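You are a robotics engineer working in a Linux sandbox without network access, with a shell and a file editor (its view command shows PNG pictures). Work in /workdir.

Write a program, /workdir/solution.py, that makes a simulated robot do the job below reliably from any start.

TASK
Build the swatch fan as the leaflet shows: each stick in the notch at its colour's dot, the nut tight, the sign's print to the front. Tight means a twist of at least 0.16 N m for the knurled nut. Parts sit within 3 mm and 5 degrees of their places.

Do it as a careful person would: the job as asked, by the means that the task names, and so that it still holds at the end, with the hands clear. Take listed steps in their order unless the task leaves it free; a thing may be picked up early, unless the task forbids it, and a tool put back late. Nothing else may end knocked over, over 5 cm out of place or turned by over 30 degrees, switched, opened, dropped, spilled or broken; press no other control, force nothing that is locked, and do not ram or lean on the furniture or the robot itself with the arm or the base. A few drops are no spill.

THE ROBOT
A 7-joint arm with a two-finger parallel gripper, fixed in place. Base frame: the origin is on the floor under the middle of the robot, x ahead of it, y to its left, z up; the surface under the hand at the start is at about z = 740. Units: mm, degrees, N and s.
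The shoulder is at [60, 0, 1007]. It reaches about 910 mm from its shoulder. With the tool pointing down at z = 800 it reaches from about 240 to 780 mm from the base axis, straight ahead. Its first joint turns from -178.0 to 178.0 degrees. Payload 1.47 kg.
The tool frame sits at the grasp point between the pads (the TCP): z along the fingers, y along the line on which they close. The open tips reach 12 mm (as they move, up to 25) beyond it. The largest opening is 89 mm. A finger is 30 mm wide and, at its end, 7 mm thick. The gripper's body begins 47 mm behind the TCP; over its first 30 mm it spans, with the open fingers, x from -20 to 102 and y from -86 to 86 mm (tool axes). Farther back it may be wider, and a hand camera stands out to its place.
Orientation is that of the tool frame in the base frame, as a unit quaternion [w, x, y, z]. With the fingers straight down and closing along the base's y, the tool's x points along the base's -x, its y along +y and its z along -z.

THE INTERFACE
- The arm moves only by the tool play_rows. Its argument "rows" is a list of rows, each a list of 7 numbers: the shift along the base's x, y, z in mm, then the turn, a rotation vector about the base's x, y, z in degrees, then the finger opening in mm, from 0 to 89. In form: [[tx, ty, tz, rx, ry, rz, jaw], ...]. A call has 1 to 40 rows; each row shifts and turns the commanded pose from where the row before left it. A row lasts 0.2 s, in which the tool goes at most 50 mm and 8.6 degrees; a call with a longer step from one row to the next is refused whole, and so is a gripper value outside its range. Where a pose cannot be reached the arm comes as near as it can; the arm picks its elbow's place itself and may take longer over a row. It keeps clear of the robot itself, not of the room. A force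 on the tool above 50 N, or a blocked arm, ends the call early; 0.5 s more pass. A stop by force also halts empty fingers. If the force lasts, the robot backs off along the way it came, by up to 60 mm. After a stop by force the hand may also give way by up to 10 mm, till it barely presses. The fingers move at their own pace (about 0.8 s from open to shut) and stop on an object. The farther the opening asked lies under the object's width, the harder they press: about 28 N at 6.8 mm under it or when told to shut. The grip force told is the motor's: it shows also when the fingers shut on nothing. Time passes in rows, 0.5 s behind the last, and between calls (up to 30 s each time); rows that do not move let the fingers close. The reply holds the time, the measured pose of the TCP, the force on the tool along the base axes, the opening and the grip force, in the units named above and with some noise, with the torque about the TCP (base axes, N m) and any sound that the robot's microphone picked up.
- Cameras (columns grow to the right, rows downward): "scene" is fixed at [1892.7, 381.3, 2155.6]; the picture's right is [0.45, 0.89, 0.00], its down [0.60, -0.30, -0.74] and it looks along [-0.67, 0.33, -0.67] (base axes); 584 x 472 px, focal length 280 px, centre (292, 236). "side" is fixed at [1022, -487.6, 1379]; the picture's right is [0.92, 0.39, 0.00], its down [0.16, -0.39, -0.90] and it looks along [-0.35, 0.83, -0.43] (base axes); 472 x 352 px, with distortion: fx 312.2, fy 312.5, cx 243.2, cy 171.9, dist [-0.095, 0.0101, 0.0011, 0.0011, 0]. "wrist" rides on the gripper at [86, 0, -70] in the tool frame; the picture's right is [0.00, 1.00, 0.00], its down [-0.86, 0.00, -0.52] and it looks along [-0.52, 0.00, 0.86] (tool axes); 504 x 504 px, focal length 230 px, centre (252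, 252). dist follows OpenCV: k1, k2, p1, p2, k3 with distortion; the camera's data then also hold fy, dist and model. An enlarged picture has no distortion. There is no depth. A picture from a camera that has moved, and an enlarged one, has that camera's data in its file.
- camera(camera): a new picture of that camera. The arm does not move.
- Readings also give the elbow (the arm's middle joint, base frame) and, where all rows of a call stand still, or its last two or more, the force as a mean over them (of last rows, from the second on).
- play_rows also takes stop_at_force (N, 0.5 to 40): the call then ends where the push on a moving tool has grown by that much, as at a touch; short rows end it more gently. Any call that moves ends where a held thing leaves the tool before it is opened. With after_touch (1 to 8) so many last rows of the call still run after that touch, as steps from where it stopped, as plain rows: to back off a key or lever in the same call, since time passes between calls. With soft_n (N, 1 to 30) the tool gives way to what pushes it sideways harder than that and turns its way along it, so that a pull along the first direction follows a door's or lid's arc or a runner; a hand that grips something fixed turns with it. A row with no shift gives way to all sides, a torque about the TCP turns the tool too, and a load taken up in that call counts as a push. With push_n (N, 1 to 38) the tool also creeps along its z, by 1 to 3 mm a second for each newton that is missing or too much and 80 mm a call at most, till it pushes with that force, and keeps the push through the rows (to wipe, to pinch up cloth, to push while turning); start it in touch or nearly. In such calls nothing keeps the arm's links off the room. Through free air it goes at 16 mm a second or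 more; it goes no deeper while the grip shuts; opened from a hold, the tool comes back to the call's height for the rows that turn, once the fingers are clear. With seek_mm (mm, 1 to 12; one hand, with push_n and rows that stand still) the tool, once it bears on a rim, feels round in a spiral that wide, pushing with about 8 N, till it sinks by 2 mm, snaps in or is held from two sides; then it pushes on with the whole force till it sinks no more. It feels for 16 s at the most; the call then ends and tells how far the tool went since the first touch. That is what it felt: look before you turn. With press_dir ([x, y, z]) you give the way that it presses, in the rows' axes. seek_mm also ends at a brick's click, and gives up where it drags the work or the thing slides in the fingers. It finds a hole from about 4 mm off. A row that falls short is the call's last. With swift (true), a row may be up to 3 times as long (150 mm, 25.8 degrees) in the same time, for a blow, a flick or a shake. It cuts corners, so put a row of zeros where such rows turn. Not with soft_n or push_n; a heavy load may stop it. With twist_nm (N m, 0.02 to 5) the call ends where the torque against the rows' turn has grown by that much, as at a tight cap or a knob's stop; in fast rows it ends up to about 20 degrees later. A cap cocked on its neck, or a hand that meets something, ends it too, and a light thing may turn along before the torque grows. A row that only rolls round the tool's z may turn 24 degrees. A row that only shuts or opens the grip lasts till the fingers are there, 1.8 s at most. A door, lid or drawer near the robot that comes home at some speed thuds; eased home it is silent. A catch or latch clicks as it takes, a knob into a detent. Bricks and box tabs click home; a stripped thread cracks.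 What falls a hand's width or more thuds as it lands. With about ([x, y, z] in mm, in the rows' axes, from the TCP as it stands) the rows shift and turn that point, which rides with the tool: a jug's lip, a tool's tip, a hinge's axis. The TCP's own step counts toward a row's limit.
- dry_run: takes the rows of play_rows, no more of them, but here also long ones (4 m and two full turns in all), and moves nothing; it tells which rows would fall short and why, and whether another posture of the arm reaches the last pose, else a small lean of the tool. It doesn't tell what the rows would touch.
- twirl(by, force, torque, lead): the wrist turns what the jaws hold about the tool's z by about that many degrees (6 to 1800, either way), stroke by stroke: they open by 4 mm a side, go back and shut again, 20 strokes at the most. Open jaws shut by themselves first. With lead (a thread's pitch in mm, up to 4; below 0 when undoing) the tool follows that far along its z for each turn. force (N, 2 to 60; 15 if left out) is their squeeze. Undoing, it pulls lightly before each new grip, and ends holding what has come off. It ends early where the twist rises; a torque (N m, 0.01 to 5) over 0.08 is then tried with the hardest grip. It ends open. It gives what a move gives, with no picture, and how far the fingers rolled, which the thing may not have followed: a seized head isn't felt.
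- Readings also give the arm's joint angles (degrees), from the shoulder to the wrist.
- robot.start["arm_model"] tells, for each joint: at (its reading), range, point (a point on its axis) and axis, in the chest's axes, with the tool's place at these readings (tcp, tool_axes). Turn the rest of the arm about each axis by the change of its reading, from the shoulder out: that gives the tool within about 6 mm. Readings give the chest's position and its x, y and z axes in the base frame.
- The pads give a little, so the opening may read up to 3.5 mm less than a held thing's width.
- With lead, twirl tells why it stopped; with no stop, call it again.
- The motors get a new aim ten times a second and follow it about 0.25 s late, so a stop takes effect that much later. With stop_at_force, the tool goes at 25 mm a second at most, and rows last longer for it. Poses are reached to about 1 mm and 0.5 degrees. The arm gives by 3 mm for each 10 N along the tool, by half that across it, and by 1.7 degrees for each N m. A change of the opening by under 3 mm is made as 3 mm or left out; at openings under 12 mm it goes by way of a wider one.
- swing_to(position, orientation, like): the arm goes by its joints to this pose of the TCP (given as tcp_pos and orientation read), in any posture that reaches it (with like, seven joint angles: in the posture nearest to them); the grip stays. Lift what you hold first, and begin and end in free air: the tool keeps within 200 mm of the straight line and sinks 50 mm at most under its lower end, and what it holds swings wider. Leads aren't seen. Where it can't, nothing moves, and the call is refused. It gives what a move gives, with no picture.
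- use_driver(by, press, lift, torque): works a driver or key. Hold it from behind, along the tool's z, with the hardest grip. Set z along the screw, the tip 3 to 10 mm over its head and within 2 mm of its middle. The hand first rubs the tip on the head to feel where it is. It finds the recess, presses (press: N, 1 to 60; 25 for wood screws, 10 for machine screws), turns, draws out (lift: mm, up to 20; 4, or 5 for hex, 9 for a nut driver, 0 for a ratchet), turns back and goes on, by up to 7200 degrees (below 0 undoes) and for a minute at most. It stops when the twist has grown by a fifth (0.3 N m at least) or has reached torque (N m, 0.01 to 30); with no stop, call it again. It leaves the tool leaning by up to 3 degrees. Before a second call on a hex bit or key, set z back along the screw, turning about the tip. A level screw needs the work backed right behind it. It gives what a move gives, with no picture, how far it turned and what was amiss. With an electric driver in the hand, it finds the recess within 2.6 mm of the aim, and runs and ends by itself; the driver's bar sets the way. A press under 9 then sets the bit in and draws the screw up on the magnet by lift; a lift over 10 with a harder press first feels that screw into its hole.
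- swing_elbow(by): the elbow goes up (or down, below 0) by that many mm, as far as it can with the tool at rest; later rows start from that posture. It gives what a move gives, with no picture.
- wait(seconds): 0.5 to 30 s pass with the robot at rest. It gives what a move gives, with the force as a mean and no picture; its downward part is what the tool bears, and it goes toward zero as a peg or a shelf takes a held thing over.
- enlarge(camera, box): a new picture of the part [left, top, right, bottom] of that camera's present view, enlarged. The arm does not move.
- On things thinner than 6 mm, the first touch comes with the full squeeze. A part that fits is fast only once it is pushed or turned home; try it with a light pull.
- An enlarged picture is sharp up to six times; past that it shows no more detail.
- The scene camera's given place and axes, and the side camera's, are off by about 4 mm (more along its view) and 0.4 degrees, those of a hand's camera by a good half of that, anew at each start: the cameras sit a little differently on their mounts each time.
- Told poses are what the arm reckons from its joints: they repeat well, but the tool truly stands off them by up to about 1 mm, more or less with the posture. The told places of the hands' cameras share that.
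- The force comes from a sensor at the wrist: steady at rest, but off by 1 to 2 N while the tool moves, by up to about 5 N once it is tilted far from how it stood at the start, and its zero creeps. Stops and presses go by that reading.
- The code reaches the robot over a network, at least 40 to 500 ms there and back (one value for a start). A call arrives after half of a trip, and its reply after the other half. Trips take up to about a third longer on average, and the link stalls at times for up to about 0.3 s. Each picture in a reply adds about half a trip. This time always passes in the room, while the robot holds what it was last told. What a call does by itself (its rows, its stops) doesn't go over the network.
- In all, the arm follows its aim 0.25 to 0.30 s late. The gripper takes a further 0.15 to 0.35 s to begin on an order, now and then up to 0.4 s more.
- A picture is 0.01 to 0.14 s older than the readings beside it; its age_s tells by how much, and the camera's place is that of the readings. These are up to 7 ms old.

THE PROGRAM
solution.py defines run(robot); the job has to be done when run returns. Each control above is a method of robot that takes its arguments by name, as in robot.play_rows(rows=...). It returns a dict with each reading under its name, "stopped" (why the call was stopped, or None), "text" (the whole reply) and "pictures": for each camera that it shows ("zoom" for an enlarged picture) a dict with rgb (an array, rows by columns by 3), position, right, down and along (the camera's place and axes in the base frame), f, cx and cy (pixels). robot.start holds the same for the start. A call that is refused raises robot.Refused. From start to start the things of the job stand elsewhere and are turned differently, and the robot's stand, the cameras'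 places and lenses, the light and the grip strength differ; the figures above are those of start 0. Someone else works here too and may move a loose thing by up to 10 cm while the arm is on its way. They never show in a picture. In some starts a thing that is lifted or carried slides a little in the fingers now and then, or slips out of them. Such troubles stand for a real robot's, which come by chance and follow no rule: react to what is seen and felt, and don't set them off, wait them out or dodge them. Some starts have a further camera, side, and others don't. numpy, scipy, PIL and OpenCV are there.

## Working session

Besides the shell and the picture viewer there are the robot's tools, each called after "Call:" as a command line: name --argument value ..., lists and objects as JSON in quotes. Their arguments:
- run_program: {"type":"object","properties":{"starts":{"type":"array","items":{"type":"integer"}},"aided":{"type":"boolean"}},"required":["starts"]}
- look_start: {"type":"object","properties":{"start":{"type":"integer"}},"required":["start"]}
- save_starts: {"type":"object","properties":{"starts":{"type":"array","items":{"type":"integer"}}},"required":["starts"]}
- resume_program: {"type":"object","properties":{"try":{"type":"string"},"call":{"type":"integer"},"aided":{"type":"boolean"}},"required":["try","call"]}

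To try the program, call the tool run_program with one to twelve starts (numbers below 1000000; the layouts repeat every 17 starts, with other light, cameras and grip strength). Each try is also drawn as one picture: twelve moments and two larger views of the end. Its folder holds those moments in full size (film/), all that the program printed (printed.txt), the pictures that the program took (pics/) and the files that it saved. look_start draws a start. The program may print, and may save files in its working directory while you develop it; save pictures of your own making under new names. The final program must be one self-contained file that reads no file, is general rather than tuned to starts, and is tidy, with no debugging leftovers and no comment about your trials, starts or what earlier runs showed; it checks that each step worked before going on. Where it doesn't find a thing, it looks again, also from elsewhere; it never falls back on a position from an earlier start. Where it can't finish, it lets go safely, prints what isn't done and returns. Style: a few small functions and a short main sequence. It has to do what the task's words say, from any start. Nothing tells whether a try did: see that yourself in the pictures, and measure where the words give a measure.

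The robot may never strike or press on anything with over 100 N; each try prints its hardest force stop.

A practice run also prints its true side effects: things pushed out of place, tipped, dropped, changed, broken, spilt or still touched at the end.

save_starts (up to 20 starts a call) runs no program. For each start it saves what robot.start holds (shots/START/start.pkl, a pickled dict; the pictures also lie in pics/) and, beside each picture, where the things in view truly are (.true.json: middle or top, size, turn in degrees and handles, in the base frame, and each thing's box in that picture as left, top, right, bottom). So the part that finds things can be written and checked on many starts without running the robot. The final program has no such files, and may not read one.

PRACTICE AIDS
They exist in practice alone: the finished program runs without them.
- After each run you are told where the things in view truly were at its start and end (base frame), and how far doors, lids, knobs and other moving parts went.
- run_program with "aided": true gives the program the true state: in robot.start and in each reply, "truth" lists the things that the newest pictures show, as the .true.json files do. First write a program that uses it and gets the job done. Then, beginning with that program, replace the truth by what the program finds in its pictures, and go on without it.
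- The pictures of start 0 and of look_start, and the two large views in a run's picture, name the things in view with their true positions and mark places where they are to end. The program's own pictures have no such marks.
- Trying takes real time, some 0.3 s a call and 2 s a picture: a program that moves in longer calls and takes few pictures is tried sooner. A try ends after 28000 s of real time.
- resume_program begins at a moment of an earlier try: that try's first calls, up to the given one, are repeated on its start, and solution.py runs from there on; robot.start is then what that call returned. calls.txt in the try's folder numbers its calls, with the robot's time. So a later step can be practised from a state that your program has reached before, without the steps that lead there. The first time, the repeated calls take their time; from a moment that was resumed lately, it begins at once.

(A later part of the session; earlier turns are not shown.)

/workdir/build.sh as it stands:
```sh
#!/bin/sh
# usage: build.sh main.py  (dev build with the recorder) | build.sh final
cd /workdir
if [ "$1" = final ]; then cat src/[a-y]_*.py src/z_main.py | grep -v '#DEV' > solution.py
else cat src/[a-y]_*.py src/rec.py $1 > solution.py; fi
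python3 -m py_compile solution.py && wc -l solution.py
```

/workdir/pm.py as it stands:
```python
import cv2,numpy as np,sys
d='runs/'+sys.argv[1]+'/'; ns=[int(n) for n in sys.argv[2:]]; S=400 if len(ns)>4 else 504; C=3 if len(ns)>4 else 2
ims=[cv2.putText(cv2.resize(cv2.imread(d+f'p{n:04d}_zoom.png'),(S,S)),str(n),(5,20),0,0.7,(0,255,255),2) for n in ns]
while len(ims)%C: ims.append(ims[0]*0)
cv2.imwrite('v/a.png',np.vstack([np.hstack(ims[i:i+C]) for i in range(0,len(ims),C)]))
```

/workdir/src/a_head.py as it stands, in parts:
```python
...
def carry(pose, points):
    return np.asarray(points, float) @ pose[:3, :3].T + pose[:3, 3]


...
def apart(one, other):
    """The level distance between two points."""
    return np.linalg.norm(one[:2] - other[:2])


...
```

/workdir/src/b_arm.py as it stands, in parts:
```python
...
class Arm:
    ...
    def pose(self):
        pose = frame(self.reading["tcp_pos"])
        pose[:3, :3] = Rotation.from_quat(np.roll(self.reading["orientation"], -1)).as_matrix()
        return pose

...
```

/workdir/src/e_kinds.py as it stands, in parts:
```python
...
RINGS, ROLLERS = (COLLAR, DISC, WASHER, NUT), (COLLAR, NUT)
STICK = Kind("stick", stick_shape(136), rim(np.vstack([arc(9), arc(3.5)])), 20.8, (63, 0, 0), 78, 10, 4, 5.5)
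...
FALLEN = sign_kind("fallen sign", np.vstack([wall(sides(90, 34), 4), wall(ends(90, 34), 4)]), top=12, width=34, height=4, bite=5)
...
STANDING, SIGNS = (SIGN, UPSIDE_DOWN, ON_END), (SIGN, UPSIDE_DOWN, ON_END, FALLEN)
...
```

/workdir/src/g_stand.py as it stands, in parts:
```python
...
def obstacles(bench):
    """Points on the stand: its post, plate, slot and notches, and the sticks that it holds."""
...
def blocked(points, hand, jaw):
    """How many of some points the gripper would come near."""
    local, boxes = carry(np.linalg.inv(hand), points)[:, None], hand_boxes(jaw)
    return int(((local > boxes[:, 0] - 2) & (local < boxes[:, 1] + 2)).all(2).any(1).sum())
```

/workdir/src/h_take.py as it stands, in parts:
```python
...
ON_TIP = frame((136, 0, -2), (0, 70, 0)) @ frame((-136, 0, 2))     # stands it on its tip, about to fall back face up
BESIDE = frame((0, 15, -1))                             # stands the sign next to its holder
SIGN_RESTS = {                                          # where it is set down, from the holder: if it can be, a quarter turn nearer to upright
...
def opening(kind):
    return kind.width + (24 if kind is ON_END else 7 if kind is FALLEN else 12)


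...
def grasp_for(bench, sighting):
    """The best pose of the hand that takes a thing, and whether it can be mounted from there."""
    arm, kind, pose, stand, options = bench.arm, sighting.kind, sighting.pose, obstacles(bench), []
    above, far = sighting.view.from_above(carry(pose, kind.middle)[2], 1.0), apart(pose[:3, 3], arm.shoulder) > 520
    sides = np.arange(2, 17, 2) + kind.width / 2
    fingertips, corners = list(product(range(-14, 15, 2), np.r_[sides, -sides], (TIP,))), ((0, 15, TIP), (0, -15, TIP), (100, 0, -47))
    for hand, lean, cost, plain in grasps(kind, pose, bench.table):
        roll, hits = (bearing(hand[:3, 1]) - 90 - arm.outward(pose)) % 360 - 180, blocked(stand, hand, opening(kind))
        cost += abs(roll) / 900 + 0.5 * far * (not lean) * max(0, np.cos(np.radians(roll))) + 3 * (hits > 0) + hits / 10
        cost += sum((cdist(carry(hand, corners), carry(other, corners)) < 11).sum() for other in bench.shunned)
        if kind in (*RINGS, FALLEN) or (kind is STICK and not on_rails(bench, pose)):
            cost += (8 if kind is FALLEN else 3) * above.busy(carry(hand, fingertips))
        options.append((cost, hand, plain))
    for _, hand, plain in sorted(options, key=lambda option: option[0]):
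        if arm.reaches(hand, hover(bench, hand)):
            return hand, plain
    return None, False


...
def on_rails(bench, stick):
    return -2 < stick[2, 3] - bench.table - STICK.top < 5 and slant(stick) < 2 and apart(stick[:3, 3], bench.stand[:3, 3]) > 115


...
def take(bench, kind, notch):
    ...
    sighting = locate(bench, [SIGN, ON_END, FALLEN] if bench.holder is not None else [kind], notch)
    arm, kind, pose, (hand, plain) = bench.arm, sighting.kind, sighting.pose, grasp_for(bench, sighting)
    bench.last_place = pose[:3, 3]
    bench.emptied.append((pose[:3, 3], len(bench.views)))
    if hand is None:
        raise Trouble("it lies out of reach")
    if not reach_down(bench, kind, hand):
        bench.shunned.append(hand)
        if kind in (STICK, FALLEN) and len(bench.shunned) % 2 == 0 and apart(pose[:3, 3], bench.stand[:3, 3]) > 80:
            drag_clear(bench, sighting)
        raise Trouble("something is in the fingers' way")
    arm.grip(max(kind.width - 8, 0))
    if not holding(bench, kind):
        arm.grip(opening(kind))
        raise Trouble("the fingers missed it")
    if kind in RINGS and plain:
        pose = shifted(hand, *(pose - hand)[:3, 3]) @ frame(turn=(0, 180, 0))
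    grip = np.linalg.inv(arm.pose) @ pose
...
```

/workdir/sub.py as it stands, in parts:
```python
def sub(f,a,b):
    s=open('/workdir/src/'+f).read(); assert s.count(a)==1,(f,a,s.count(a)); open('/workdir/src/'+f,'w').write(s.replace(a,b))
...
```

```bash
cd /workdir; cat src/i_mount.py src/j_run.py src/z_main.py src/rec.py
```

```text
# ------------------------------------------------------------------ building

Part = namedtuple("Part", "name kind bottom notch")     # bottom: the height of its underside over the plate
STICKS = [Part(f"the {colour} stick", STICK, SEAT + 4 * notch, notch) for notch, colour in enumerate(COLOURS)]
STACK = [Part("the collar", COLLAR, 0, None), *STICKS, Part("the cover disc", DISC, 60, None),
         Part("the washer", WASHER, 65, None), Part("the nut", NUT, 74, None)]
NUT_DOWN = 67.2


def seat_of(bench, part, bottom):
    """The pose of a part over its place, with its underside that high; a ring is turned as suits the wrist."""
    top = bottom + part.kind.height
    if part.kind is SIGN:
        return bench.stand @ frame((0, SLOT_Y, top))
    if part.kind is STICK:
        return bench.stand @ level((0, 0, top), notch_angle(part.notch))
    outward = bench.arm.outward(bench.stand) - bearing(bench.stand[:3, 0])
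    return bench.stand @ level((0, 0, top), next(yaw for yaw in (90, 130, 50, 170, 10) if abs((yaw - outward) % 360 - 180) < 130))


def hand_for(bench, part, bottom):
    return seat_of(bench, part, bottom) @ np.linalg.inv(bench.held.grip)


def seated(bench, part):
    """Whether the camera sees a part in its place."""
    arm, kind, seat = bench.arm, part.kind, seat_of(bench, part, part.bottom)
    above = hand_at((*carry(seat, (52 if kind is STICK else 0, 0, 0))[:2], bench.travel), bearing(seat[:3, 0]) + 90 * (kind is SIGN))
    if kind is SIGN or np.linalg.norm((arm.pose - above)[:3, 3]) > 15:
        arm.swing(above)
    view = bench.look(carry(seat, kind.middle), kind.size + 10)
    shape = kind.shape[np.linalg.norm(kind.shape[:, :2], axis=1) > (12 if kind is STICK else 5)]    # the post hides a hole, and eyes look alike
    fits = [fit([view], shape, seat @ frame((x, 0, 0)), (1, 1, 1, 1, 1, 0 if kind in RINGS else 2), 1.5) for x in (0, -0.8, 0.8)]
    pose, share = max(fits, key=lambda result: result[1])
    off = np.linalg.inv(seat) @ pose  #DEV
    log('  seated', round(share, 2), off[:3, 3], turn_between(np.eye(4), off), kind is STICK and notch_for(view, pose, bench.tints))  #DEV
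    if kind is SIGN: log('  print', print_on([view], pose, range(-36, 37), range(-15, -9)))  #DEV
    return (share > 0.45 and np.linalg.norm((pose - seat)[:3, 3]) < 2.5 and np.linalg.norm(turn_between(seat, pose)) < 4
            and (kind is not SIGN or print_on([view], pose, range(-36, 37), range(-15, -9)) > 0.03))


def onto_post(bench, part):
    """Brings the hole of what the hand holds over the post, and a little way down it; where it meets the top, it tries a little aside."""
    arm = bench.arm
    for x, y in ((0, 0), (0, 0), (0.6, 0), (-0.6, 0), (0, 0.6), (0, -0.6)):
        if apart(arm.pose[:3, 3], hand_for(bench, part, POST)[:3, 3]) > 3 or arm.pose[2, 3] > bench.travel + 30:
            arm.swing(hand_for(bench, part, POST + 16))
        measure_held(bench)
        if not check_stand(bench, (0, -10, 0)):
            continue
        bench.stand = shifted(bench.stand, x, y)
        if arm.move(hand_for(bench, part, POST + 8), pace=4) and arm.move(hand_for(bench, part, POST + 3), pace=2.5):
            arm.move(hand_for(bench, part, POST - 6), pace=1, touch=2.5)
        reached = arm.pose[2, 3] - hand_for(bench, part, POST)[2, 3]
        log('  entry', round(reached, 1), arm.pose[:3, 3] - hand_for(bench, part, POST - 6)[:3, 3], arm.reading['force'])  #DEV
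        if reached < -3.5:
            return
        arm.move(shifted(arm.pose, z=16 - reached), pace=5)
    raise Trouble("its hole does not find the post")


def thread(bench, part):
    """Slides a part down the post, and lets it go when the fingertips or the part itself are just over its place."""
    arm, kind = bench.arm, part.kind
    fetch(bench, kind, part.notch)
    onto_post(bench, part)
    end = hand_for(bench, part, part.bottom + max(TIP - bench.held.grip[2, 3] - kind.height, 0) + 0.5)
    end[2, 3] = max(end[2, 3], bench.stand[2, 3] + POST - 47 + 2)          # the gripper's body stays over the post
    if arm.pose[2, 3] > end[2, 3] + 9:
        arm.move(shifted(end, z=8), pace=5, touch=6)
    left = arm.ease_to(end, 3)
    log('  down', arm.pose[:3, 3] - end[:3, 3], arm.reading['force'])  #DEV
    if holding(bench, kind) and left > 3.5:
        raise Trouble("it does not go down to its place")
    release(bench)


def before_slot(bench, part):
    """Holds the sign a little in front of its slot, and measures the stand from there."""
    arm = bench.arm
    for _ in range(3):
        if arm.pose[2, 3] > bench.travel - 10:
            arm.swing(hand_for(bench, part, POST + 16))
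        arm.move(shifted(hand_for(bench, part, SLOT_RIM + 22), *(-14 * bench.stand[:3, 1])), pace=5, touch=5)
        if check_stand(bench, (0, -40, 0)):
            return
    raise Trouble("the slot cannot be made out")


def feel_sign(bench, part):
    """Sets the sign lightly on the slot's front wall, which tells how deep it sits in the fingers."""
    arm = bench.arm
    lower = arm.feel(shifted(hand_for(bench, part, SLOT_RIM), *(-5.5 * bench.stand[:3, 1])), 12)
    log('  feel', round(lower, 1))  #DEV
    arm.move(shifted(arm.pose, z=8), pace=4)
    if lower < -6:
        raise Trouble("it does not meet the slot's wall")
    bench.held = bench.held._replace(grip=np.linalg.inv(arm.pose) @ shifted(arm.pose @ bench.held.grip, z=-lower))


def into_slot(bench, part):
    """Stands the sign in its slot; where it meets the rim, it tries a little farther along."""
    arm = bench.arm
    fetch(bench, SIGN)
    before_slot(bench, part)
    feel_sign(bench, part)
    for along in (0, 0, 1, -1, 0, 2, -2):
        before_slot(bench, part)
        measure_held(bench)
        for bottom, pace, touch in ((SLOT_RIM + 9, 4, 5), (SLOT_RIM + 3, 2.5, 5), (-1, 1, 3)):
            arm.move(shifted(hand_for(bench, part, bottom), *(along * bench.stand[:3, 0])), pace=pace, touch=touch)
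        left = arm.pose[2, 3] - hand_for(bench, part, 0)[2, 3]
        log('  slot', round(left, 1), arm.pose[:3, 3] - hand_for(bench, part, 0)[:3, 3], arm.reading['force'], arm.reading['torque'])  #DEV
        if left < 5:
            return release(bench)
        arm.move(shifted(arm.pose, z=8), pace=4)
    raise Trouble("it does not find the slot")


def build_in(bench, part):
    """Puts one part in its place, and makes sure that it is there."""
    dropped_there = bench.last_place is not None and not bench.held and apart(bench.last_place, carry(seat_of(bench, part, 0), part.kind.middle)) < 20
    if not (dropped_there and seated(bench, part)):
        (into_slot if part.kind is SIGN else thread)(bench, part)
        if not seated(bench, part):
            raise Trouble("it is not seen in its place")
    bench.fanned += part.kind is STICK


def tighten(bench, nut):
    """Turns the nut down the post till the wrist feels the twist, and sees that it has come down on the washer."""
    arm, tight = bench.arm, nut._replace(bottom=NUT_DOWN)
    bottom = next((bottom for bottom in (nut.bottom, nut.bottom - 3, NUT_DOWN) if seated(bench, nut._replace(bottom=bottom))), None)
    if bottom is None:
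        raise Trouble("the nut is not seen on the post")
    seat = seat_of(bench, nut, bottom)
    hand = hand_at(carry(seat, (0, 0, TIP - NUT.bite + 1)), bearing(seat[:3, 0]))
    arm.swing(hover(bench, hand))
    arm.grip(opening(NUT))
    if not reach_down(bench, NUT, hand):
        raise Trouble("something is in the fingers' way")
    for _ in range(5):
        arm.reading = bench.robot.twirl(by=1800, force=15, torque=TWIST, lead=1.0)
        if stop := arm.reading["stopped"]:
            break
    arm.grip(opening(NUT))
    arm.rise(bench.travel)
    if "torque asked for" not in str(stop):
        raise Trouble(stop or "the twist does not rise")
    if not seated(bench, tight):
        raise Trouble("the nut is not seen down on the washer")


# ------------------------------------------------------------------ the job

def recover(bench):
    """After a trouble: gets clear, sets down what the fingers still hold, and looks where that is now."""
    arm, held = bench.arm, bench.held
    if held and arm.reading["grip_width"] < arm.jaw + 0.7:
        bench.last_place, bench.held = carry(arm.pose @ held.grip, held.kind.middle), None
    arm.rise(bench.travel + 20)
    if bench.held and held.kind is not SIGN:
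        set_aside(bench)
    elif bench.last_place is not None and not bench.held:
        bench.look_over(bench.last_place, (-1, 0, 1))


def attempt(bench, name, step, *details):
    """Does a step, and begins it anew after a trouble; False if it never works."""
    bench.begin_step()
    log('==', name)  #DEV
    for again in range(12):
        try:
            if again:
                recover(bench)
            step(bench, *details)
            checkpoint(bench, name)  #DEV
            return True
        except (Trouble, bench.robot.Refused) as trouble:
            print(f"Trouble with {name}: {trouble}")
            log('TROUBLE', name, trouble)  #DEV
    return False


def leave(bench):
    """Sets down what the hand still holds, and takes the open hand up and clear."""
    try:
        if bench.held:
            bench.arm.rise(bench.travel + 20)
            set_aside(bench)
    except (Trouble, bench.robot.Refused) as trouble:
        print(f"Trouble with setting a part down: {trouble}")
    bench.arm.rise(bench.travel + 80)
    if not bench.held:
        bench.arm.grip(89)


def run(robot):
    robot = Rec(robot)  #DEV
    bench = Bench(robot)
    steps = [("the stand", measure_stand), *[(part.name, build_in, part) for part in STACK],
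             ("tightening the nut", tighten, STACK[-1]), ("the sign", build_in, Part("the sign", SIGN, 0, None))]
    while steps and attempt(bench, *steps[0]):
        steps.pop(0)
    leave(bench)
    print("Not done: " + ", ".join(step[0] for step in steps) if steps else "The swatch fan is built.")


import pickle as _pk, time as _tm
_LOG=open('log.txt','w')
def log(*a): print(*a,file=_LOG,flush=True)
class Rec:
    def __init__(s,r):
        s.r=r; s.start=r.start; s.Refused=r.Refused; s.n=0; s.f=open('calls.pkl','wb'); s.t0=_tm.time(); s.dump('start',{},r.start)
    def dump(s,name,kw,out):
        o=dict(out); o['pictures']={}
        for k,v in out.get('pictures',{}).items():
            fn=f'p{s.n:04d}_{k}.png'; cv2.imwrite(fn,v['rgb'][:,:,::-1]); o['pictures'][k]={**{a:b for a,b in v.items() if a!='rgb'},'file':fn}
        _pk.dump((s.n,name,kw,o),s.f); s.f.flush()
    def __getattr__(s,name):
        def call(**kw):
            s.n+=1
            short={k:(v if k!='rows' else (len(v),np.round(np.sum(v,0)[:6],1).tolist(),v[-1][6])) for k,v in kw.items() if k not in('orientation','like','position','camera')}
            try: out=getattr(s.r,name)(**kw)
            except s.Refused as e: log(f'#{s.n}',name,kw if name=='swing_to' else short,'REFUSED',e); raise
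            s.dump(name,kw,out)
            if 'tcp_pos' in out:
                extra=[l for l in out['text'].split('\n') if l.split(':')[0] not in('time','tcp_pos','orientation','force','mean force','torque','grip_width','finger_force','joint angles','elbow','chest position','chest axes',"joints allow a turn about the tool's z of")]
                log(f'#{s.n}',f"{out['time']}s/{_tm.time()-s.t0:.0f}",name,short,out['tcp_pos'],[int(j) for j in out['joint angles']],'F',out['force'],'w',out['grip_width'],out['finger_force'],' | '.join(extra)[:400])
            else: log(f'#{s.n}',name,short)
            return out
        return call
def checkpoint(bench,name):
    _pk.dump({k:getattr(bench,k) for k in ('mount','table','stand','tints','free_places','emptied','fanned','sweeps','holder')}|{'held':bench.held and (bench.held.kind.name,)+tuple(bench.held[1:]),'jaw':bench.arm.jaw,'ov':[v.n for v in bench.views]},open(f'ck{bench.robot.n}.pkl','wb')); log('==',name,'@',bench.robot.n)
_pic=Bench.picture
def _picture(s,*a):
    v=_pic(s,*a); v.n=s.robot.n; return v
Bench.picture=_picture
def restore(robot,d,n,state=None):
    d='/workdir/runs/'+d; cs=[]
    with open(d+'/calls.pkl','rb') as f:
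        while True:
            try: cs.append(_pk.load(f))
            except EOFError: break
    def pic(p): return dict(p,rgb=cv2.imread(d+'/'+p['file'])[:,:,::-1].copy())
    now=robot.wait(seconds=0.5); st=dict(cs[0][3]); st['pictures']={k:pic(v) for k,v in st['pictures'].items()}
    robot.start=st; b=Bench(robot)
    state=state or _pk.load(open(f'{d}/ck{n}.pkl','rb'))
    for k in ('mount','table','stand','tints','free_places','emptied','fanned','sweeps'): setattr(b,k,state.get(k,getattr(b,k)))
    for m,name,kw,o in cs:
        if 'tcp_pos' in o: b.arm.reading=o
        if m in state.get('ov',()): b.views.append(view_of(pic(o['pictures']['zoom']),b.arm.pose,max(b.arm.reading['grip_width'],0),b.mount)); b.views[-1].n=m
    b.arm.reading=now; b.arm.jaw=state['jaw']
    if state['held']: b.held=Held({k.name:k for k in (COLLAR,STICK,DISC,WASHER,NUT,SIGN)}[state['held'][0]],*state['held'][1:])
    return b
np.set_printoptions(precision=2,suppress=True,linewidth=170,legacy='1.25')
def snap(bench):
    if 'side' in bench.robot.start['pictures']:
        p=bench.robot.start['pictures']['side']; d=bench.arm.pose[:3,3]-p['position']; z=d@p['along']; u=d@p['right']/z*p['f']+p['cx']; v=d@p['down']/z*p['f']+p['cy']
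        try: bench.robot.enlarge(camera='side',box=[int(u-45),int(v-45),int(u+45),int(v+45)])
        except Exception as e: log(e)
```

```bash
cd /workdir; cat t51.py; python3 t51.py 029; for s in 79 86 90 94 95 98 99 101; do echo "--- $s"; cat runs/029_start$s/printed.txt | head -8; grep -E "ink|print" runs/029_start$s/log.txt | grep -v "^#" | cut -c1-120; grep -E "seated" runs/029_start$s/log.txt | awk '{print $2}' | tr '\n' ' '; echo; done
```

```text
from dv import *
import re
for f in sorted(glob.glob('runs/'+sys.argv[1]+'*/log.txt')):
    L=open(f).read().split('\n'); ns=[]
    for i,l in enumerate(L):
        if l.startswith('TROUBLE') and "fingers' way" in l:
            ns.append((int(re.match(r'#(\d+)',L[i-1]).group(1)),l[8:22]))
    if not ns: continue
    cs={c[0]:c for c in calls(f[:-8])}
    for n,w in ns:
        o=cs[n][3]; p=pose_of(o); o0=cs[n-2][3] if 'torque' in cs[n-2][3] else o
        print(f[5:-8],w,n,'lean',round(slant(p)),'tip',carry(p,(0,0,TIP)).round(1),'left',round(-np.sum(cs[n][2]['rows'],0)[2]-(cs[n-1][3]['tcp_pos'][2]-p[2,3]),1),'w',o['grip_width'])
029_start90 the yellow sti 112 lean 12 tip [813.7  50.  760.2] left 4.3 w 22.0
029_start90 the blue stick 282 lean 24 tip [846.2  18.8 763.2] left 6.8 w 22.0
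--- 79
The swatch fan is built.
== the pink stick
== the pink stick @ 185
  ink [[0.19, 0.21], [0.0, 0.3], [0.0, 0.0]]
  print 0.3310502283105023
0.88 0.96 0.95 0.96 0.96 0.93 0.99 0.96 0.96 0.95 0.87 0.97 0.86 0.89 0.7 0.89 0.91 0.98 0.85 
--- 86
Trouble with the sign: it slipped from the fingers
The swatch fan is built.
== the pink stick
== the pink stick @ 191
  ink [[0.31, 0.38], [0.0, 0.41], [0.01, 0.0]]
  ink [[0.27, 0.27], [0.0, 0.41], [0.0, 0.0]]
  print 0.3995433789954338
0.7 0.98 0.98 0.98 0.96 0.98 0.98 0.93 0.89 0.92 0.9 0.86 0.85 0.85 0.73 0.98 0.98 0.97 0.82 
--- 90
Trouble with the yellow stick: something is in the fingers' way
Trouble with the blue stick: something is in the fingers' way
The swatch fan is built.
== the pink stick
== the pink stick @ 251
  ink [[0.25, 0.19], [0.0, 0.37], [0.0, 0.0]]
  print 0.3721461187214612
0.7 0.92 0.74 0.98 0.94 0.92 0.98 0.96 0.95 0.96 0.97 0.95 0.88 0.91 0.66 0.92 0.92 0.87 0.9 
--- 94
The swatch fan is built.
== the pink stick
== the pink stick @ 226
  ink [[0.14, 0.14], [0.0, 0.37], [0.0, 0.0]]
  print 0.4360730593607306
0.82 0.96 0.99 0.99 0.99 0.96 0.98 0.97 0.92 0.95 0.96 0.91 0.85 0.89 0.75 0.94 0.93 0.96 0.8 
--- 95
The swatch fan is built.
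== the pink stick
== the pink stick @ 199
  ink [[0.28, 0.26], [0.0, 0.29], [0.0, 0.0]]
  print 0.2785388127853881
0.77 0.9 0.72 0.78 0.79 0.9 0.9 0.92 0.88 0.93 0.85 0.9 0.89 0.75 0.65 0.8 0.81 0.96 0.7 
--- 98
The swatch fan is built.
== the pink stick
== the pink stick @ 195
  ink [[0.19, 0.21], [0.0, 0.42], [0.0, 0.0]]
  print 0.3333333333333333
0.79 0.95 0.95 0.93 0.92 0.89 0.96 0.89 0.93 0.94 0.91 0.9 0.95 0.91 0.7 0.93 0.94 0.94 0.89 
--- 99
The swatch fan is built.
== the pink stick
== the pink stick @ 188
  ink [[0.27, 0.22], [0.0, 0.38], [0.0, 0.0]]
  print 0.4269406392694064
0.69 0.97 0.97 0.95 0.97 0.96 0.94 0.94 0.93 0.92 0.95 0.92 0.81 0.8 0.64 0.95 0.96 0.93 0.82 
--- 101
Trouble with the stand: it is no longer where it was seen
The swatch fan is built.
== the pink stick
== the pink stick @ 262
  ink [[0.32, 0.33], [0.0, 0.35], [0.0, 0.0]]
  print 0.3584474885844749
0.86 0.93 0.89 0.94 0.93 0.9 0.86 0.9 0.81 0.84 0.85 0.88 0.84 0.75 0.62 0.84 0.82 0.86 0.55 
```

```bash
cd /workdir; grep -n -B14 -A3 "TROUBLE" runs/029_start90/log.txt | sed -E 's/array//g; s/ +/ /g' | cut -c1-230 | head -70
```

```text
134-#104 184.8s/275 play_rows {'rows': (3, [0.0, 0.0, 66.4, 0.0, 0.0, 0.0], 17.0)} [482.2, 280.0, 874.8] [31, 13, 2, 116, 0, 50, 32] F [0.1, 0.4, -0.3] w 17.2 0.2 
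135-#105 enlarge {'box': [146, 117, 357, 328]}
136- seated 0.74 [-0.35 0.33 -0.12] [ 0.11 -0.33 -0.17] 0
137-== the beige stick @ 105
138-== the yellow stick
139-guess stick 0.78 [786.39 20.59 761.7 ] 0 True
140-#106 187.7s/277 swing_to {} [639.5, 156.3, 875.1] [10, 26, 3, 98, 2, 49, -7] F [0.1, 0.3, 0.2] w 17.2 0.1 
141-#107 189.4s/279 swing_to {} [796.2, 31.8, 875.0] [-3, 58, 8, 46, 1, 67, -47] F [-0.1, 0.6, -0.3] w 17.2 0.1 
142-#108 191.6s/280 play_rows {'rows': (2, [0.0, 0.0, 0.0, 0.0, 0.0, 0.0], 22.0)} [796.6, 31.3, 875.2] [-3, 58, 8, 46, 1, 67, -47] F [0.2, 0.3, 0.0] w 22.5 0.0 
143-#109 enlarge {'box': [136, 62, 367, 293]}
144-sight stick 2 [829.14 66.86 761.42] [(0.96, ([787.18, 21.2 , 760.7 ]), 47.7, 0)]
145-#110 195.9s/284 play_rows {'rows': (16, [11.2, 12.6, -75.7, -0.0, -0.2, 0.5], 22.0), 'stop_at_force': 5} [807.0, 44.4, 799.6] [-2, 66, 8, 44, 1, 60, -47] F [0.4, 0.4, 0.2] w 22.0 0.1 
146-#111 199.1s/288 play_rows {'rows': (13, [3.6, 2.5, -19.1, 0.2, 0.3, -0.1], 22.0), 'stop_at_force': 3} [811.7, 46.0, 784.9] [-2, 70, 8, 39, 1, 62, -47] F [-0.2, 0.3, 1.1] w 22.0 0.0 stopped in row 13: the force on the tool chan
147-#112 200.4s/292 play_rows {'rows': (3, [-1.1, 0.9, -4.4, -0.1, 0.0, -0.0], 22.0), 'stop_at_force': 3} [810.2, 46.1, 784.8] [-2, 69, 8, 41, 1, 61, -47] F [-0.1, 0.2, 0.9] w 22.0 0.2 stopped in row 3: the force on the tool chang
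148:TROUBLE the yellow stick something is in the fingers' way
149-#113 202.2s/295 play_rows {'rows': (4, [0.0, 0.0, 110.3, 0.0, 0.0, 0.0], 22.0)} [808.5, 45.8, 895.3] [-2, 67, 12, 26, -3, 77, -45] F [0.5, 0.4, 0.0] w 22.5 0.1 
150-#114 203.0s/296 play_rows {'rows': (1, [0.0, 0.0, 19.6, 0.0, 0.0, 0.0], 22.0)} [808.4, 45.7, 895.1] [-2, 67, 12, 26, -3, 77, -45] F [0.4, 0.4, 0.2] w 22.5 0.2 out of reach, approached as far as the arm can: row 1 (row 1: the a
151-#115 204.6s/297 play_rows {'rows': (2, [0.0, 0.0, 0.0, 0.0, 0.0, 0.0], 0.0)} [808.4, 45.7, 895.1] [-2, 67, 12, 26, -3, 77, -45] F [0.4, 0.3, 0.1] w 0.0 20.3 
--
356-#274 501.5s/632 play_rows {'rows': (2, [0.0, 0.0, 46.9, 0.0, 0.0, 0.0], 17.0)} [517.0, 330.5, 874.2] [37, 23, -1, 102, 0, 54, 107] F [0.3, 0.4, -0.3] w 17.2 0.1 
357-#275 enlarge {'box': [135, 116, 368, 349]}
358- seated 0.96 [-0.52 -0.83 0.03] [-0.14 -0.63 -0.14] 6
359-== the purple stick @ 275
360-== the blue stick
361-guess stick 0.91 [819.92 -10.23 763.62] 1 True
362-#276 505.1s/635 swing_to {} [664.4, 156.7, 875.7] [5, 28, 8, 97, 3, 44, 25] F [0.2, 0.5, 0.0] w 17.2 0.1 
363-#277 507.6s/637 swing_to {} [812.5, -19.0, 875.0] [-18, 56, 23, 56, 0, 55, -55] F [0.0, 0.2, 0.1] w 17.2 0.1 
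364-#278 508.8s/638 play_rows {'rows': (2, [0.0, 0.0, 0.0, 0.0, 0.0, 0.0], 22.0)} [812.5, -18.9, 875.2] [-18, 56, 23, 56, 0, 55, -55] F [0.1, 0.2, -0.1] w 22.5 0.1 
365-#279 enlarge {'box': [144, 82, 358, 296]}
366-sight stick 7 [862.42 36.27 762.92] [(0.99, ([821.12, -8.85, 760.7 ]), 47.7, 0)]
367-#280 514.1s/642 play_rows {'rows': (18, [23.3, 26.2, -77.9, -0.2, 0.2, 0.0], 22.0), 'stop_at_force': 5} [835.7, 8.2, 797.2] [-12, 70, 21, 43, 0, 53, -54] F [0.4, 0.2, -0.3] w 22.0 0.1 
368-#281 517.0s/644 play_rows {'rows': (13, [5.4, 5.0, -17.8, 0.1, -0.3, 0.0], 22.0), 'stop_at_force': 3} [839.0, 11.6, 786.2] [-11, 72, 21, 41, 0, 53, -54] F [0.1, 0.6, 0.4] w 22.0 0.0 stopped in row 12: the force on the tool cha
369-#282 518.3s/647 play_rows {'rows': (5, [2.1, 1.6, -6.8, -0.2, 0.2, 0.0], 22.0), 'stop_at_force': 3} [839.2, 11.1, 786.2] [-11, 72, 21, 41, 0, 53, -54] F [0.0, 0.6, 0.6] w 22.0 0.0 stopped in row 4: the force on the tool change
370:TROUBLE the blue stick something is in the fingers' way
371-#283 519.7s/649 play_rows {'rows': (4, [0.0, 0.0, 108.9, 0.0, 0.0, 0.0], 22.0)} [839.0, 11.1, 893.9] [-9, 68, 20, 30, 0, 67, -51] F [0.2, 0.4, -0.5] w 22.5 0.1 
372-#284 520.6s/650 play_rows {'rows': (1, [0.0, 0.0, 21.0, 0.0, 0.0, 0.0], 22.0)} [837.7, 11.8, 915.6] [-8, 70, 20, 23, 0, 72, -51] F [0.2, 0.5, 0.1] w 22.5 0.0 
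373-#285 522.2s/651 play_rows {'rows': (2, [0.0, 0.0, 0.0, 0.0, 0.0, 0.0], 0.0)} [837.7, 11.7, 915.8] [-8, 70, 20, 23, 0, 72, -51] F [0.2, 0.4, -0.1] w 0.0 20.4 
```

```bash
cd /workdir; sed -n '152,200p' runs/029_start90/log.txt | sed -E 's/array//g; s/ +/ /g' | cut -c1-175; python3 pm.py 029_start90 109 279
```

```text
#116 206.8s/299 swing_to {} [710.0, -39.6, 942.3] [-9, 23, 5, 97, 7, 40, -37] F [0.3, 0.2, -0.1] w 0.0 20.1 
#117 208.9s/301 swing_to {} [611.5, -124.1, 989.9] [-15, 0, 1, 124, 18, 26, -30] F [0.3, 0.4, -0.1] w 0.0 20.5 
#118 enlarge {'box': [27, 25, 285, 283]}
#119 210.5s/303 swing_to {} [620.4, 16.9, 989.4] [2, 9, 0, 104, 0, 56, 0] F [0.4, 0.3, 0.0] w 0.0 20.6 
#120 enlarge {'box': [78, 0, 423, 345]}
#121 212.8s/305 swing_to {} [604.1, 155.4, 990.0] [12, 0, 5, 124, -18, 26, 30] F [0.3, 0.3, 0.0] w 0.0 20.1 
#122 enlarge {'box': [217, 26, 474, 283]}
guess stick 0.93 [786.13 18.95 765.33] 1 True
#123 217.5s/312 swing_to {} [788.5, 21.8, 875.2] [-6, 55, 12, 52, -1, 65, -47] F [0.1, 0.3, -0.1] w 0.0 20.5 
#124 219.1s/313 play_rows {'rows': (2, [0.0, 0.0, 0.0, 0.0, 0.0, 0.0], 22.0)} [788.5, 21.9, 875.2] [-6, 55, 12, 52, -1, 65, -47] F [0.1, 0.3, 0.1] w 22.0 0.0 
#125 enlarge {'box': [130, 41, 374, 285]}
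#126 222.1s/315 swing_to {} [788.6, 22.1, 875.4] [-5, 55, 9, 52, 1, 65, 41] F [0.3, 0.2, 0.1] w 22.0 0.0 
#127 enlarge {'box': [117, 95, 322, 300]}
sight stick 2 [828.5 65.56 764.42] [(0.89, ([787.63, 21.27, 761.09]), 47.8, 1)]
#128 227.1s/321 swing_to {} [788.8, 23.9, 874.8] [-6, 54, 12, 53, -1, 64, -47] F [0.1, 0.7, 0.3] w 22.0 0.1 
#129 231.0s/324 play_rows {'rows': (16, [11.4, 11.2, -74.9, 0.1, 0.1, 0.0], 22.0), 'stop_at_force': 5} [800.6, 34.8, 799.6] [-5, 63, 11, 50, -1, 58, -47] F [0.4, 0.2, 0.0] w 2
#130 234.2s/328 play_rows {'rows': (12, [2.3, 3.3, -18.7, -0.1, 0.0, 0.1], 22.0), 'stop_at_force': 3} [802.7, 38.1, 783.1] [-4, 65, 11, 48, -2, 58, -47] F [0.0, 0.5, 0.6] w 22
#131 235.5s/331 play_rows {'rows': (2, [0.2, 0.0, -2.2, -0.1, 0.0, 0.1], 22.0), 'stop_at_force': 3} [802.7, 37.8, 783.0] [-4, 66, 11, 48, -2, 58, -47] F [-0.1, 0.2, 0.8] w 22.
#132 237.7s/336 play_rows {'rows': (2, [0.0, 0.0, 0.0, 0.0, 0.0, 0.0], 2.0)} [802.6, 37.8, 783.0] [-4, 66, 11, 48, -2, 58, -47] F [0.3, 0.3, 0.2] w 10.0 18.4 
#133 239.1s/338 play_rows {'rows': (4, [0.0, 0.0, 16.0, 0.0, 0.0, 0.0], 2.0)} [802.6, 37.5, 799.1] [-4, 64, 11, 47, -2, 60, -47] F [0.2, 0.2, 0.1] w 10.0 18.4 
#134 240.6s/340 play_rows {'rows': (4, [-16.1, -18.3, 116.0, 0.0, 0.0, 0.0], 2.0)} [786.1, 19.5, 914.8] [-6, 53, 12, 48, -1, 70, -47] F [0.2, 0.7, 0.2] w 10.0 18.5 
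#135 243.2s/343 swing_to {} [702.3, 127.8, 935.2] [-2, 31, 14, 82, 0, 56, -38] F [0.3, 0.4, 0.1] w 10.0 18.6 
#136 249.4s/350 play_rows {'rows': (28, [-0.0, 0.6, -135.4, 0.0, -0.0, 0.1], 2.0), 'stop_at_force': 5} [702.4, 128.5, 800.4] [-1, 41, 13, 90, -1, 39, -39] F [0.3, 0.2, 0.1] w 
#137 252.4s/354 play_rows {'rows': (12, [-0.1, -0.1, -17.6, 0.0, -0.0, 0.1], 2.0), 'stop_at_force': 3} [702.2, 128.2, 783.0] [-1, 43, 13, 90, -1, 38, -39] F [0.4, 0.1, 0.5] w 
#138 253.8s/358 play_rows {'rows': (2, [0.0, 0.0, 0.0, 0.0, 0.0, 0.0], 22.0)} [702.1, 128.2, 783.2] [-1, 43, 13, 90, -1, 38, -39] F [0.1, 0.3, 0.9] w 22.0 0.1 
#139 255.0s/360 play_rows {'rows': (3, [0.0, 0.0, 12.0, 0.0, 0.0, 0.0], 22.0)} [702.2, 128.4, 794.7] [-1, 41, 13, 90, -1, 39, -39] F [0.2, 0.3, 0.2] w 22.0 0.1 
#140 256.3s/361 play_rows {'rows': (3, [0.0, 0.0, 80.4, 0.0, 0.0, 0.0], 22.0)} [702.5, 128.0, 874.7] [-2, 35, 14, 87, 0, 48, -38] F [0.3, 0.3, 0.1] w 22.0 0.1 
#141 257.3s/362 play_rows {'rows': (2, [0.0, 0.0, 40.2, 0.0, 0.0, 0.0], 22.0)} [702.4, 127.9, 915.2] [-2, 32, 14, 84, 0, 54, -38] F [0.3, 0.4, -0.2] w 22.0 0.2 
#142 258.7s/363 play_rows {'rows': (2, [0.0, 0.0, 0.0, 0.0, 0.0, 0.0], 0.0)} [702.5, 128.1, 915.5] [-2, 32, 14, 84, 0, 54, -38] F [0.2, 0.2, 0.0] w 0.0 20.9 
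#143 260.3s/364 swing_to {} [604.8, 128.7, 990.3] [12, 8, 1, 105, 0, 55, 0] F [0.2, 0.4, 0.3] w 0.0 21.1 
#144 enlarge {'box': [90, 0, 412, 322]}
guess stick 1.3 [687.27 112.17 760.7 ] 0 True
#145 264.0s/367 swing_to {} [722.3, 150.1, 874.1] [13, 48, -1, 60, 1, 70, 144] F [0.1, 0.2, 0.1] w 0.0 20.5 
#146 265.4s/368 play_rows {'rows': (2, [0.0, 0.0, 0.0, 0.0, 0.0, 0.0], 22.0)} [722.5, 150.3, 875.5] [13, 48, -1, 60, 1, 70, 144] F [0.1, 0.3, 0.1] w 22.0 0.1 
#147 enlarge {'box': [145, 107, 358, 320]}
#148 268.3s/371 swing_to {} [723.0, 150.1, 875.9] [12, 48, 0, 60, 0, 70, 54] F [0.4, 0.2, 0.2] w 22.0 0.0 
#149 enlarge {'box': [129, 92, 348, 311]}
sight stick 2 [729.69 158.75 760.7 ] [(0.92, ([686.79, 112.4 , 761.25]), 47.5, 0)]
#150 273.1s/377 swing_to {} [722.6, 150.8, 875.2] [13, 48, -1, 60, 1, 70, 144] F [0.2, 0.3, 0.1] w 22.0 0.0 
#151 276.7s/379 play_rows {'rows': (15, [-0.7, -0.0, -74.7, -0.0, 0.1, 0.1], 22.0), 'stop_at_force': 5} [722.1, 150.1, 799.3] [13, 52, -1, 65, 1, 61, 144] F [0.2, 0.4, 0.3] w 
#152 279.7s/381 play_rows {'rows': (12, [-0.2, 0.7, -18.3, 0.0, -0.0, -0.0], 22.0), 'stop_at_force': 3} [722.3, 151.3, 782.0] [13, 54, -1, 66, 1, 59, 144] F [0.4, 0.2, 0.3] w 
#153 281.6s/384 play_rows {'rows': (2, [0.0, 0.0, 0.0, 0.0, 0.0, 0.0], 2.0)} [722.3, 151.3, 782.1] [13, 54, -1, 66, 1, 59, 144] F [0.3, 0.3, 0.4] w 10.0 17.8 
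#154 283.0s/386 play_rows {'rows': (4, [0.0, 0.0, 16.0, 0.0, 0.0, 0.0], 2.0)} [722.1, 151.2, 798.5] [14, 52, -1, 65, 1, 61, 144] F [0.2, 0.3, 0.0] w 10.0 18.7 
#155 284.4s/388 play_rows {'rows': (3, [-0.1, -0.1, 76.6, 0.0, 0.0, 0.0], 2.0)} [721.9, 152.1, 874.6] [14, 48, -2, 60, 2, 70, 144] F [0.3, 0.3, 0.2] w 10.0 18.1 
#156 287.1s/391 swing_to {} [482.4, 293.3, 874.9] [33, 14, 1, 114, 0, 51, 48] F [0.3, 0.2, 0.0] w 10.0 17.9 
#157 enlarge {'box': [198, 157, 307, 266]}
 held 0.84 [ 0.12 0.36 -0.12] [-0. -0.61 -0.22]
#158 enlarge {'box': [133, 0, 390, 257]}
 stand 0.65 [-0.25 -0.31 0. ] -0.01
```

View /workdir/v/a.png

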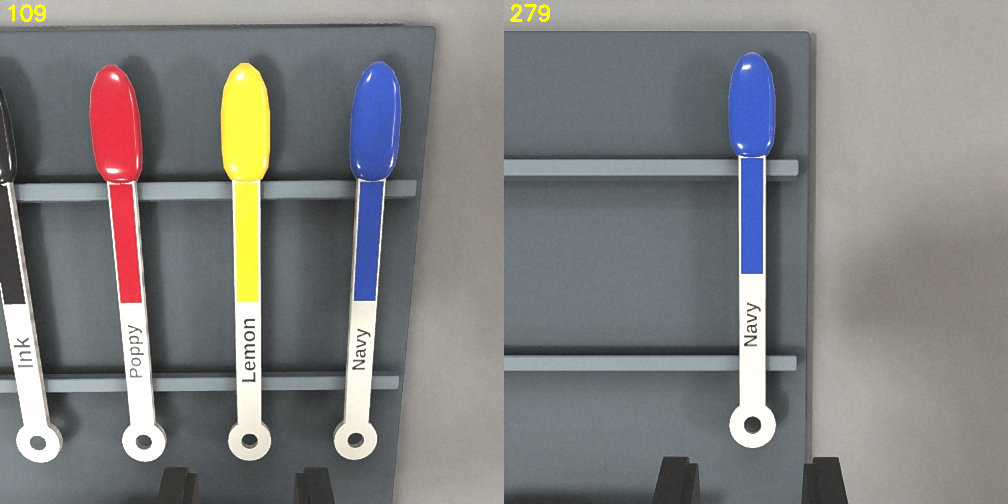

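```bash
cd /workdir; sed -n '374,410p' runs/029_start90/log.txt | sed -E 's/array//g; s/ +/ /g' | cut -c1-200 | grep -v enlarge; cat sub.py; cat runs/029_start90/printed.txt | tail -5; ls runs/029_start90 | grep -v "^p0\|^ck" ; ls runs/029_start90/film
```

```text
#286 524.5s/653 swing_to {} [727.3, -68.0, 952.6] [-32, 27, 28, 95, 0, 37, -39] F [0.0, 1.0, 0.5] w 0.0 20.2 
#287 525.8s/654 swing_to {} [617.8, -147.0, 990.1] [-60, 2, 44, 122, 13, 25, -26] F [0.4, 0.4, -0.3] w 0.0 20.1 
#289 527.9s/657 swing_to {} [620.2, -6.4, 990.6] [0, 9, 0, 104, 0, 56, 0] F [0.2, 0.7, 0.0] w 0.0 20.9 
#291 530.0s/659 swing_to {} [621.3, 133.3, 990.2] [54, 2, -40, 122, -14, 25, 26] F [0.3, 0.3, -0.1] w 0.0 20.5 
guess stick 0.93 [820.4 -9.98 763.91] 1 True
#293 534.9s/665 swing_to {} [712.3, 52.0, 932.4] [-1, 21, 4, 106, 21, 25, -17] F [0.2, 0.1, -0.1] w 0.0 20.2 
#294 536.1s/666 swing_to {} [758.2, 12.4, 904.9] [-20, 34, 21, 91, 15, 32, -38] F [0.8, 1.0, -0.2] w 0.0 20.6 
#295 537.3s/668 swing_to {} [803.4, -28.7, 875.0] [-30, 53, 35, 70, 1, 42, -61] F [0.8, 0.1, -0.5] w 0.0 20.4 
#296 538.9s/669 play_rows {'rows': (2, [0.0, 0.0, 0.0, 0.0, 0.0, 0.0], 22.0)} [803.3, -28.9, 875.1] [-30, 53, 35, 71, 1, 42, -61] F [0.4, 0.2, -0.1] w 22.0 0.1 
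#298 541.8s/671 swing_to {} [803.2, -28.7, 875.5] [-30, 53, 34, 71, 2, 42, 28] F [0.4, 0.3, -0.2] w 22.0 0.0 
sight stick 7 [862.91 36.52 763.17] [(0.94, ([820.89, -8.9 , 761.83]), 47.8, 1)]
#300 549.0s/681 swing_to {} [803.1, -28.8, 875.4] [-31, 53, 36, 70, 0, 42, -60] F [0.4, 0.3, -0.3] w 22.0 0.1 
#301 553.6s/684 play_rows {'rows': (20, [35.9, 39.9, -80.3, 0.2, 0.0, 0.1], 22.0), 'stop_at_force': 5} [839.1, 11.5, 795.8] [-21, 68, 32, 56, -1, 40, -59] F [0.4, 0.2, 0.0] w 22.0 0.2 
#302 556.8s/686 play_rows {'rows': (13, [7.3, 7.7, -16.9, 0.1, -0.0, 0.1], 22.0), 'stop_at_force': 3} [846.5, 19.3, 778.8] [-19, 72, 32, 51, -1, 41, -60] F [0.2, 0.4, -0.2] w 22.0 0.0 
#303 558.9s/689 play_rows {'rows': (2, [0.0, 0.0, 0.0, 0.0, 0.0, 0.0], 2.0)} [846.6, 19.2, 778.9] [-19, 72, 32, 51, -1, 41, -60] F [0.3, 0.3, -0.2] w 10.0 18.1 
#304 560.3s/691 play_rows {'rows': (4, [0.0, 0.0, 16.0, 0.0, 0.0, 0.0], 2.0)} [846.9, 19.0, 794.7] [-19, 70, 32, 51, -1, 42, -59] F [0.3, 0.1, -0.4] w 10.0 18.2 
#305 562.0s/693 play_rows {'rows': (5, [-53.9, -60.3, 120.4, 0.0, 0.0, 0.0], 2.0)} [792.7, -41.4, 914.6] [-33, 49, 37, 71, 2, 47, -61] F [0.2, 0.1, -0.2] w 10.0 18.5 
#306 564.7s/697 swing_to {} [713.7, 141.2, 935.0] [-29, 31, 43, 101, 4, 28, -46] F [0.5, 0.3, 0.1] w 10.0 18.2 
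#307 571.0s/705 play_rows {'rows': (28, [-0.3, -0.4, -139.8, -0.0, 0.0, -0.1], 2.0), 'stop_at_force': 5} [713.5, 140.5, 794.9] [-24, 46, 37, 104, 0, 12, -50] F [0.4, 0.5, -0.1] w 10.0 18.4 
#308 573.8s/709 play_rows {'rows': (11, [-0.1, 0.3, -16.7, -0.0, 0.0, -0.1], 2.0), 'stop_at_force': 3} [713.1, 140.7, 779.1] [-23, 48, 36, 103, 0, 11, -50] F [0.5, 0.0, 0.9] w 10.0 18.8 
#309 575.1s/710 play_rows {'rows': (2, [0.0, 0.0, 0.0, 0.0, 0.0, 0.0], 22.0)} [713.1, 140.6, 779.0] [-23, 48, 36, 103, 0, 11, -50] F [0.3, 0.3, -0.2] w 22.0 0.0 
#310 576.3s/711 play_rows {'rows': (3, [0.0, 0.0, 12.0, 0.0, 0.0, 0.0], 22.0)} [713.2, 140.6, 790.9] [-24, 46, 37, 104, 0, 12, -50] F [0.4, 0.3, -0.3] w 22.0 0.1 
#311 577.5s/712 play_rows {'rows': (3, [0.0, 0.0, 84.2, 0.0, 0.0, 0.0], 22.0)} [712.7, 140.5, 875.1] [-27, 37, 41, 104, 2, 21, -48] F [0.3, 0.3, -0.5] w 22.0 0.1 
#312 578.5s/712 play_rows {'rows': (2, [0.0, 0.0, 39.8, 0.0, 0.0, 0.0], 22.0)} [713.3, 141.1, 914.7] [-28, 33, 42, 102, 3, 25, -47] F [0.5, -0.1, -0.7] w 22.0 0.0 
#313 580.1s/714 play_rows {'rows': (2, [0.0, 0.0, 0.0, 0.0, 0.0, 0.0], 0.0)} [713.4, 141.0, 914.7] [-28, 33, 42, 102, 3, 25, -47] F [0.3, 0.3, -0.2] w 0.0 20.5 
#314 581.2s/715 swing_to {} [686.2, 138.4, 933.2] [-20, 24, 32, 104, 7, 32, -35] F [-0.3, 1.2, 0.1] w 0.0 20.3 
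#315 582.2s/715 swing_to {} [659.0, 134.8, 953.0] [-10, 17, 21, 105, 6, 39, -23] F [0.4, 0.1, 0.1] w 0.0 20.8 
#316 583.5s/717 swing_to {} [605.1, 129.5, 990.0] [12, 9, 1, 104, 0, 56, 0] F [-0.1, 0.3, -0.1] w 0.0 20.4 
guess stick 1.3 [687.89 112.71 760.77] 0 True
#318 587.3s/720 swing_to {} [722.9, 150.7, 875.2] [13, 48, -1, 60, 1, 71, 144] F [0.1, 0.4, -0.4] w 0.0 20.9 
#319 588.9s/722 play_rows {'rows': (2, [0.0, 0.0, 0.0, 0.0, 0.0, 0.0], 22.0)} [722.9, 150.6, 875.2] [13, 48, -1, 60, 1, 71, 144] F [0.0, 0.5, 0.0] w 22.0 0.0 
def sub(f,a,b):
    s=open('/workdir/src/'+f).read(); assert s.count(a)==1,(f,a,s.count(a)); open('/workdir/src/'+f,'w').write(s.replace(a,b))
def block(f,start,end,new):
    s=open('/workdir/src/'+f).read(); a=s.index(start); b=s.index(end,a+1) if end else len(s); open('/workdir/src/'+f,'w').write(s[:a]+new+s[b:])
Trouble with the yellow stick: something is in the fingers' way
Trouble with the blue stick: something is in the fingers' way
The swatch fan is built.
calls.pkl
calls.txt
film
film.png
log.txt
pics
printed.txt
solution.py
00_0s.png
01_53s.png
02_99s.png
03_126s.png
04_180s.png
05_252s.png
06_355s.png
07_498s.png
08_688s.png
09_805s.png
10_1006s.png
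11_1148s.png
```

```bash
cd /workdir; cat > t53.py <<'EOF'
from sub import *
sub('h_take.py','''    arm, kind, pose, stand, options = bench.arm, sighting.kind, sighting.pose, obstacles(bench), []
''','''    arm, kind, pose, options = bench.arm, sighting.kind, sighting.pose, []
    racked = kind is STICK and on_rails(bench, pose)
    solid = np.vstack([obstacles(bench)] + [carry(pose, RAILS)] * int(racked))
''')
sub('h_take.py','blocked(stand, hand, opening(kind))','blocked(solid, hand, opening(kind))')
sub('h_take.py','''        if kind in (*RINGS, FALLEN) or (kind is STICK and not on_rails(bench, pose)):
''','''        if kind not in STANDING and not racked:
''')
sub('h_take.py','''BESIDE = frame''','''RAILS = list(product((20, 24, 28, 96, 100), (-14, 14), (-9,)))      # points inside the rails that it is laid out on
BESIDE = frame''')
sub('h_take.py','''        if kind in (STICK, FALLEN) and len(bench.shunned) % 2 == 0 and apart(pose[:3, 3], bench.stand[:3, 3]) > 80:
''','''        strayed = kind is FALLEN or (kind is STICK and not on_rails(bench, pose))
        if strayed and len(bench.shunned) % 2 == 0 and apart(pose[:3, 3], bench.stand[:3, 3]) > 80:
''')
EOF
python3 t53.py; ./build.sh src/z_main.py; cat dv.py | head -40; sed -n 1,40p t52.py
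```

```text
1428 solution.py
import pickle, cv2, numpy as np, sys, time
from ld import calls, pic
from mont import mont
import glob
for f in sorted(glob.glob('/workdir/src/[a-y]_*.py')): exec(compile(open(f).read(),f,'exec'))
CAM=np.eye(4); CAM[:3,3]=(86,0,-70); CAM[:3,:3]=Rotation.from_matrix(np.array([[0,1,0],[-0.8572,0,-0.515],[-0.515,0,0.8572]]).T).as_matrix()
def old(f,mount,jaw=0):
    d=pickle.load(open(f,'rb')); told=frame(d['position']); told[:3,:3]=np.array([d['right'],d['down'],d['along']]).T
    return view_of(d,told@np.linalg.inv(CAM),jaw,mount)
def pose_of(o):
    p=frame(o['tcp_pos']); p[:3,:3]=Rotation.from_quat(np.roll(o['orientation'],-1)).as_matrix(); return p
def views_of(d,mount,only=None):
    out={}; last=None
    for n,name,kw,o in calls(d):
        if 'tcp_pos' in o: last=o
        if name=='enlarge' and (only is None or n in only):
            v=view_of(pic(d,o['pictures']['zoom']),pose_of(last),last['grip_width'],mount); v.hand=pose_of(last); v.n=n; out[n]=v
    return out
def draw(v,items,k=1,text='',crop=None):
    im=np.clip(v.rgb,0,255).astype(np.uint8)[:,:,::-1].copy(); im[v.clear==0]=im[v.clear==0]//2+np.array([60,0,0],np.uint8)
    im=cv2.resize(im,None,fx=k,fy=k,interpolation=cv2.INTER_CUBIC)
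    for shape,pose in items:
        px,_=v.outline(visible(shape,pose,v.pose[:3,3]),pose)
        for p in px: cv2.circle(im,tuple(np.rint(np.clip((p+.5)*k-.5,-999,9999)*16).astype(int)),14,(0,0,255),-1,cv2.LINE_AA,4)
    if crop is not None:
        c=(v.pixels(crop[0])+.5)*k; r=int(crop[1]*v.scale(crop[0])*k); im=cv2.getRectSubPix(im,(2*r,2*r),(float(c[0]),float(c[1])))
        im=cv2.resize(im,(300,300))
    cv2.putText(im,text,(3,14),0,0.45,(0,255,0),1)
    return im
def truth(d,first=True):
    th={}
    for n,name,kw,o in calls(d):
        t=o.get('truth',[]); t=t if isinstance(t,list) else t.get('things',[])
        for x in t:
            if not first or x['name'] not in th: th[x['name']]=x
    return th
np.set_printoptions(precision=2,suppress=True,linewidth=170)
def offsets(v,shape,pose,reach):
    e,spots,n,st=trace(v,shape,pose,reach)
    p0=v.pixels(carry(pose,e[:,:3])); p1=v.pixels(carry(pose,e[:,:3]+0.1*e[:,6:9]))
from t41 import *
import re
ims=[]
for d,src in (('027_start75','023_start75'),('028_start68','023_start68')):
    st=state(src,440); n=0
    for l in open(f'runs/{d}/log.txt'):
        if l.startswith('#'): n=int(re.match(r'#(\d+)',l).group(1))
        m=re.match(r'sight fallen.*?array\(\[(.*?)\]\), ([-\d.]+)',l)
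        if m: pose=level(eval(m.group(1)),float(m.group(2)))
        if l.startswith('  drag'):
            v=views_of('runs/'+d,st['mount'],[n])[n]; s=way_out(v,FALLEN,pose)
            im=draw(v,[(FALLEN.shape,shifted(pose,*s))],1,''); c=v.pixels(pose[:3,3]).astype(int).clip(150,354)
            ims.append(im[c[1]-150:c[1]+150,c[0]-150:c[0]+150])
while len(ims)%4: ims.append(ims[0]*0)
cv2.imwrite('v/a.png',np.vstack([np.hstack(ims[i:i+4]) for i in range(0,len(ims),4)]))
```

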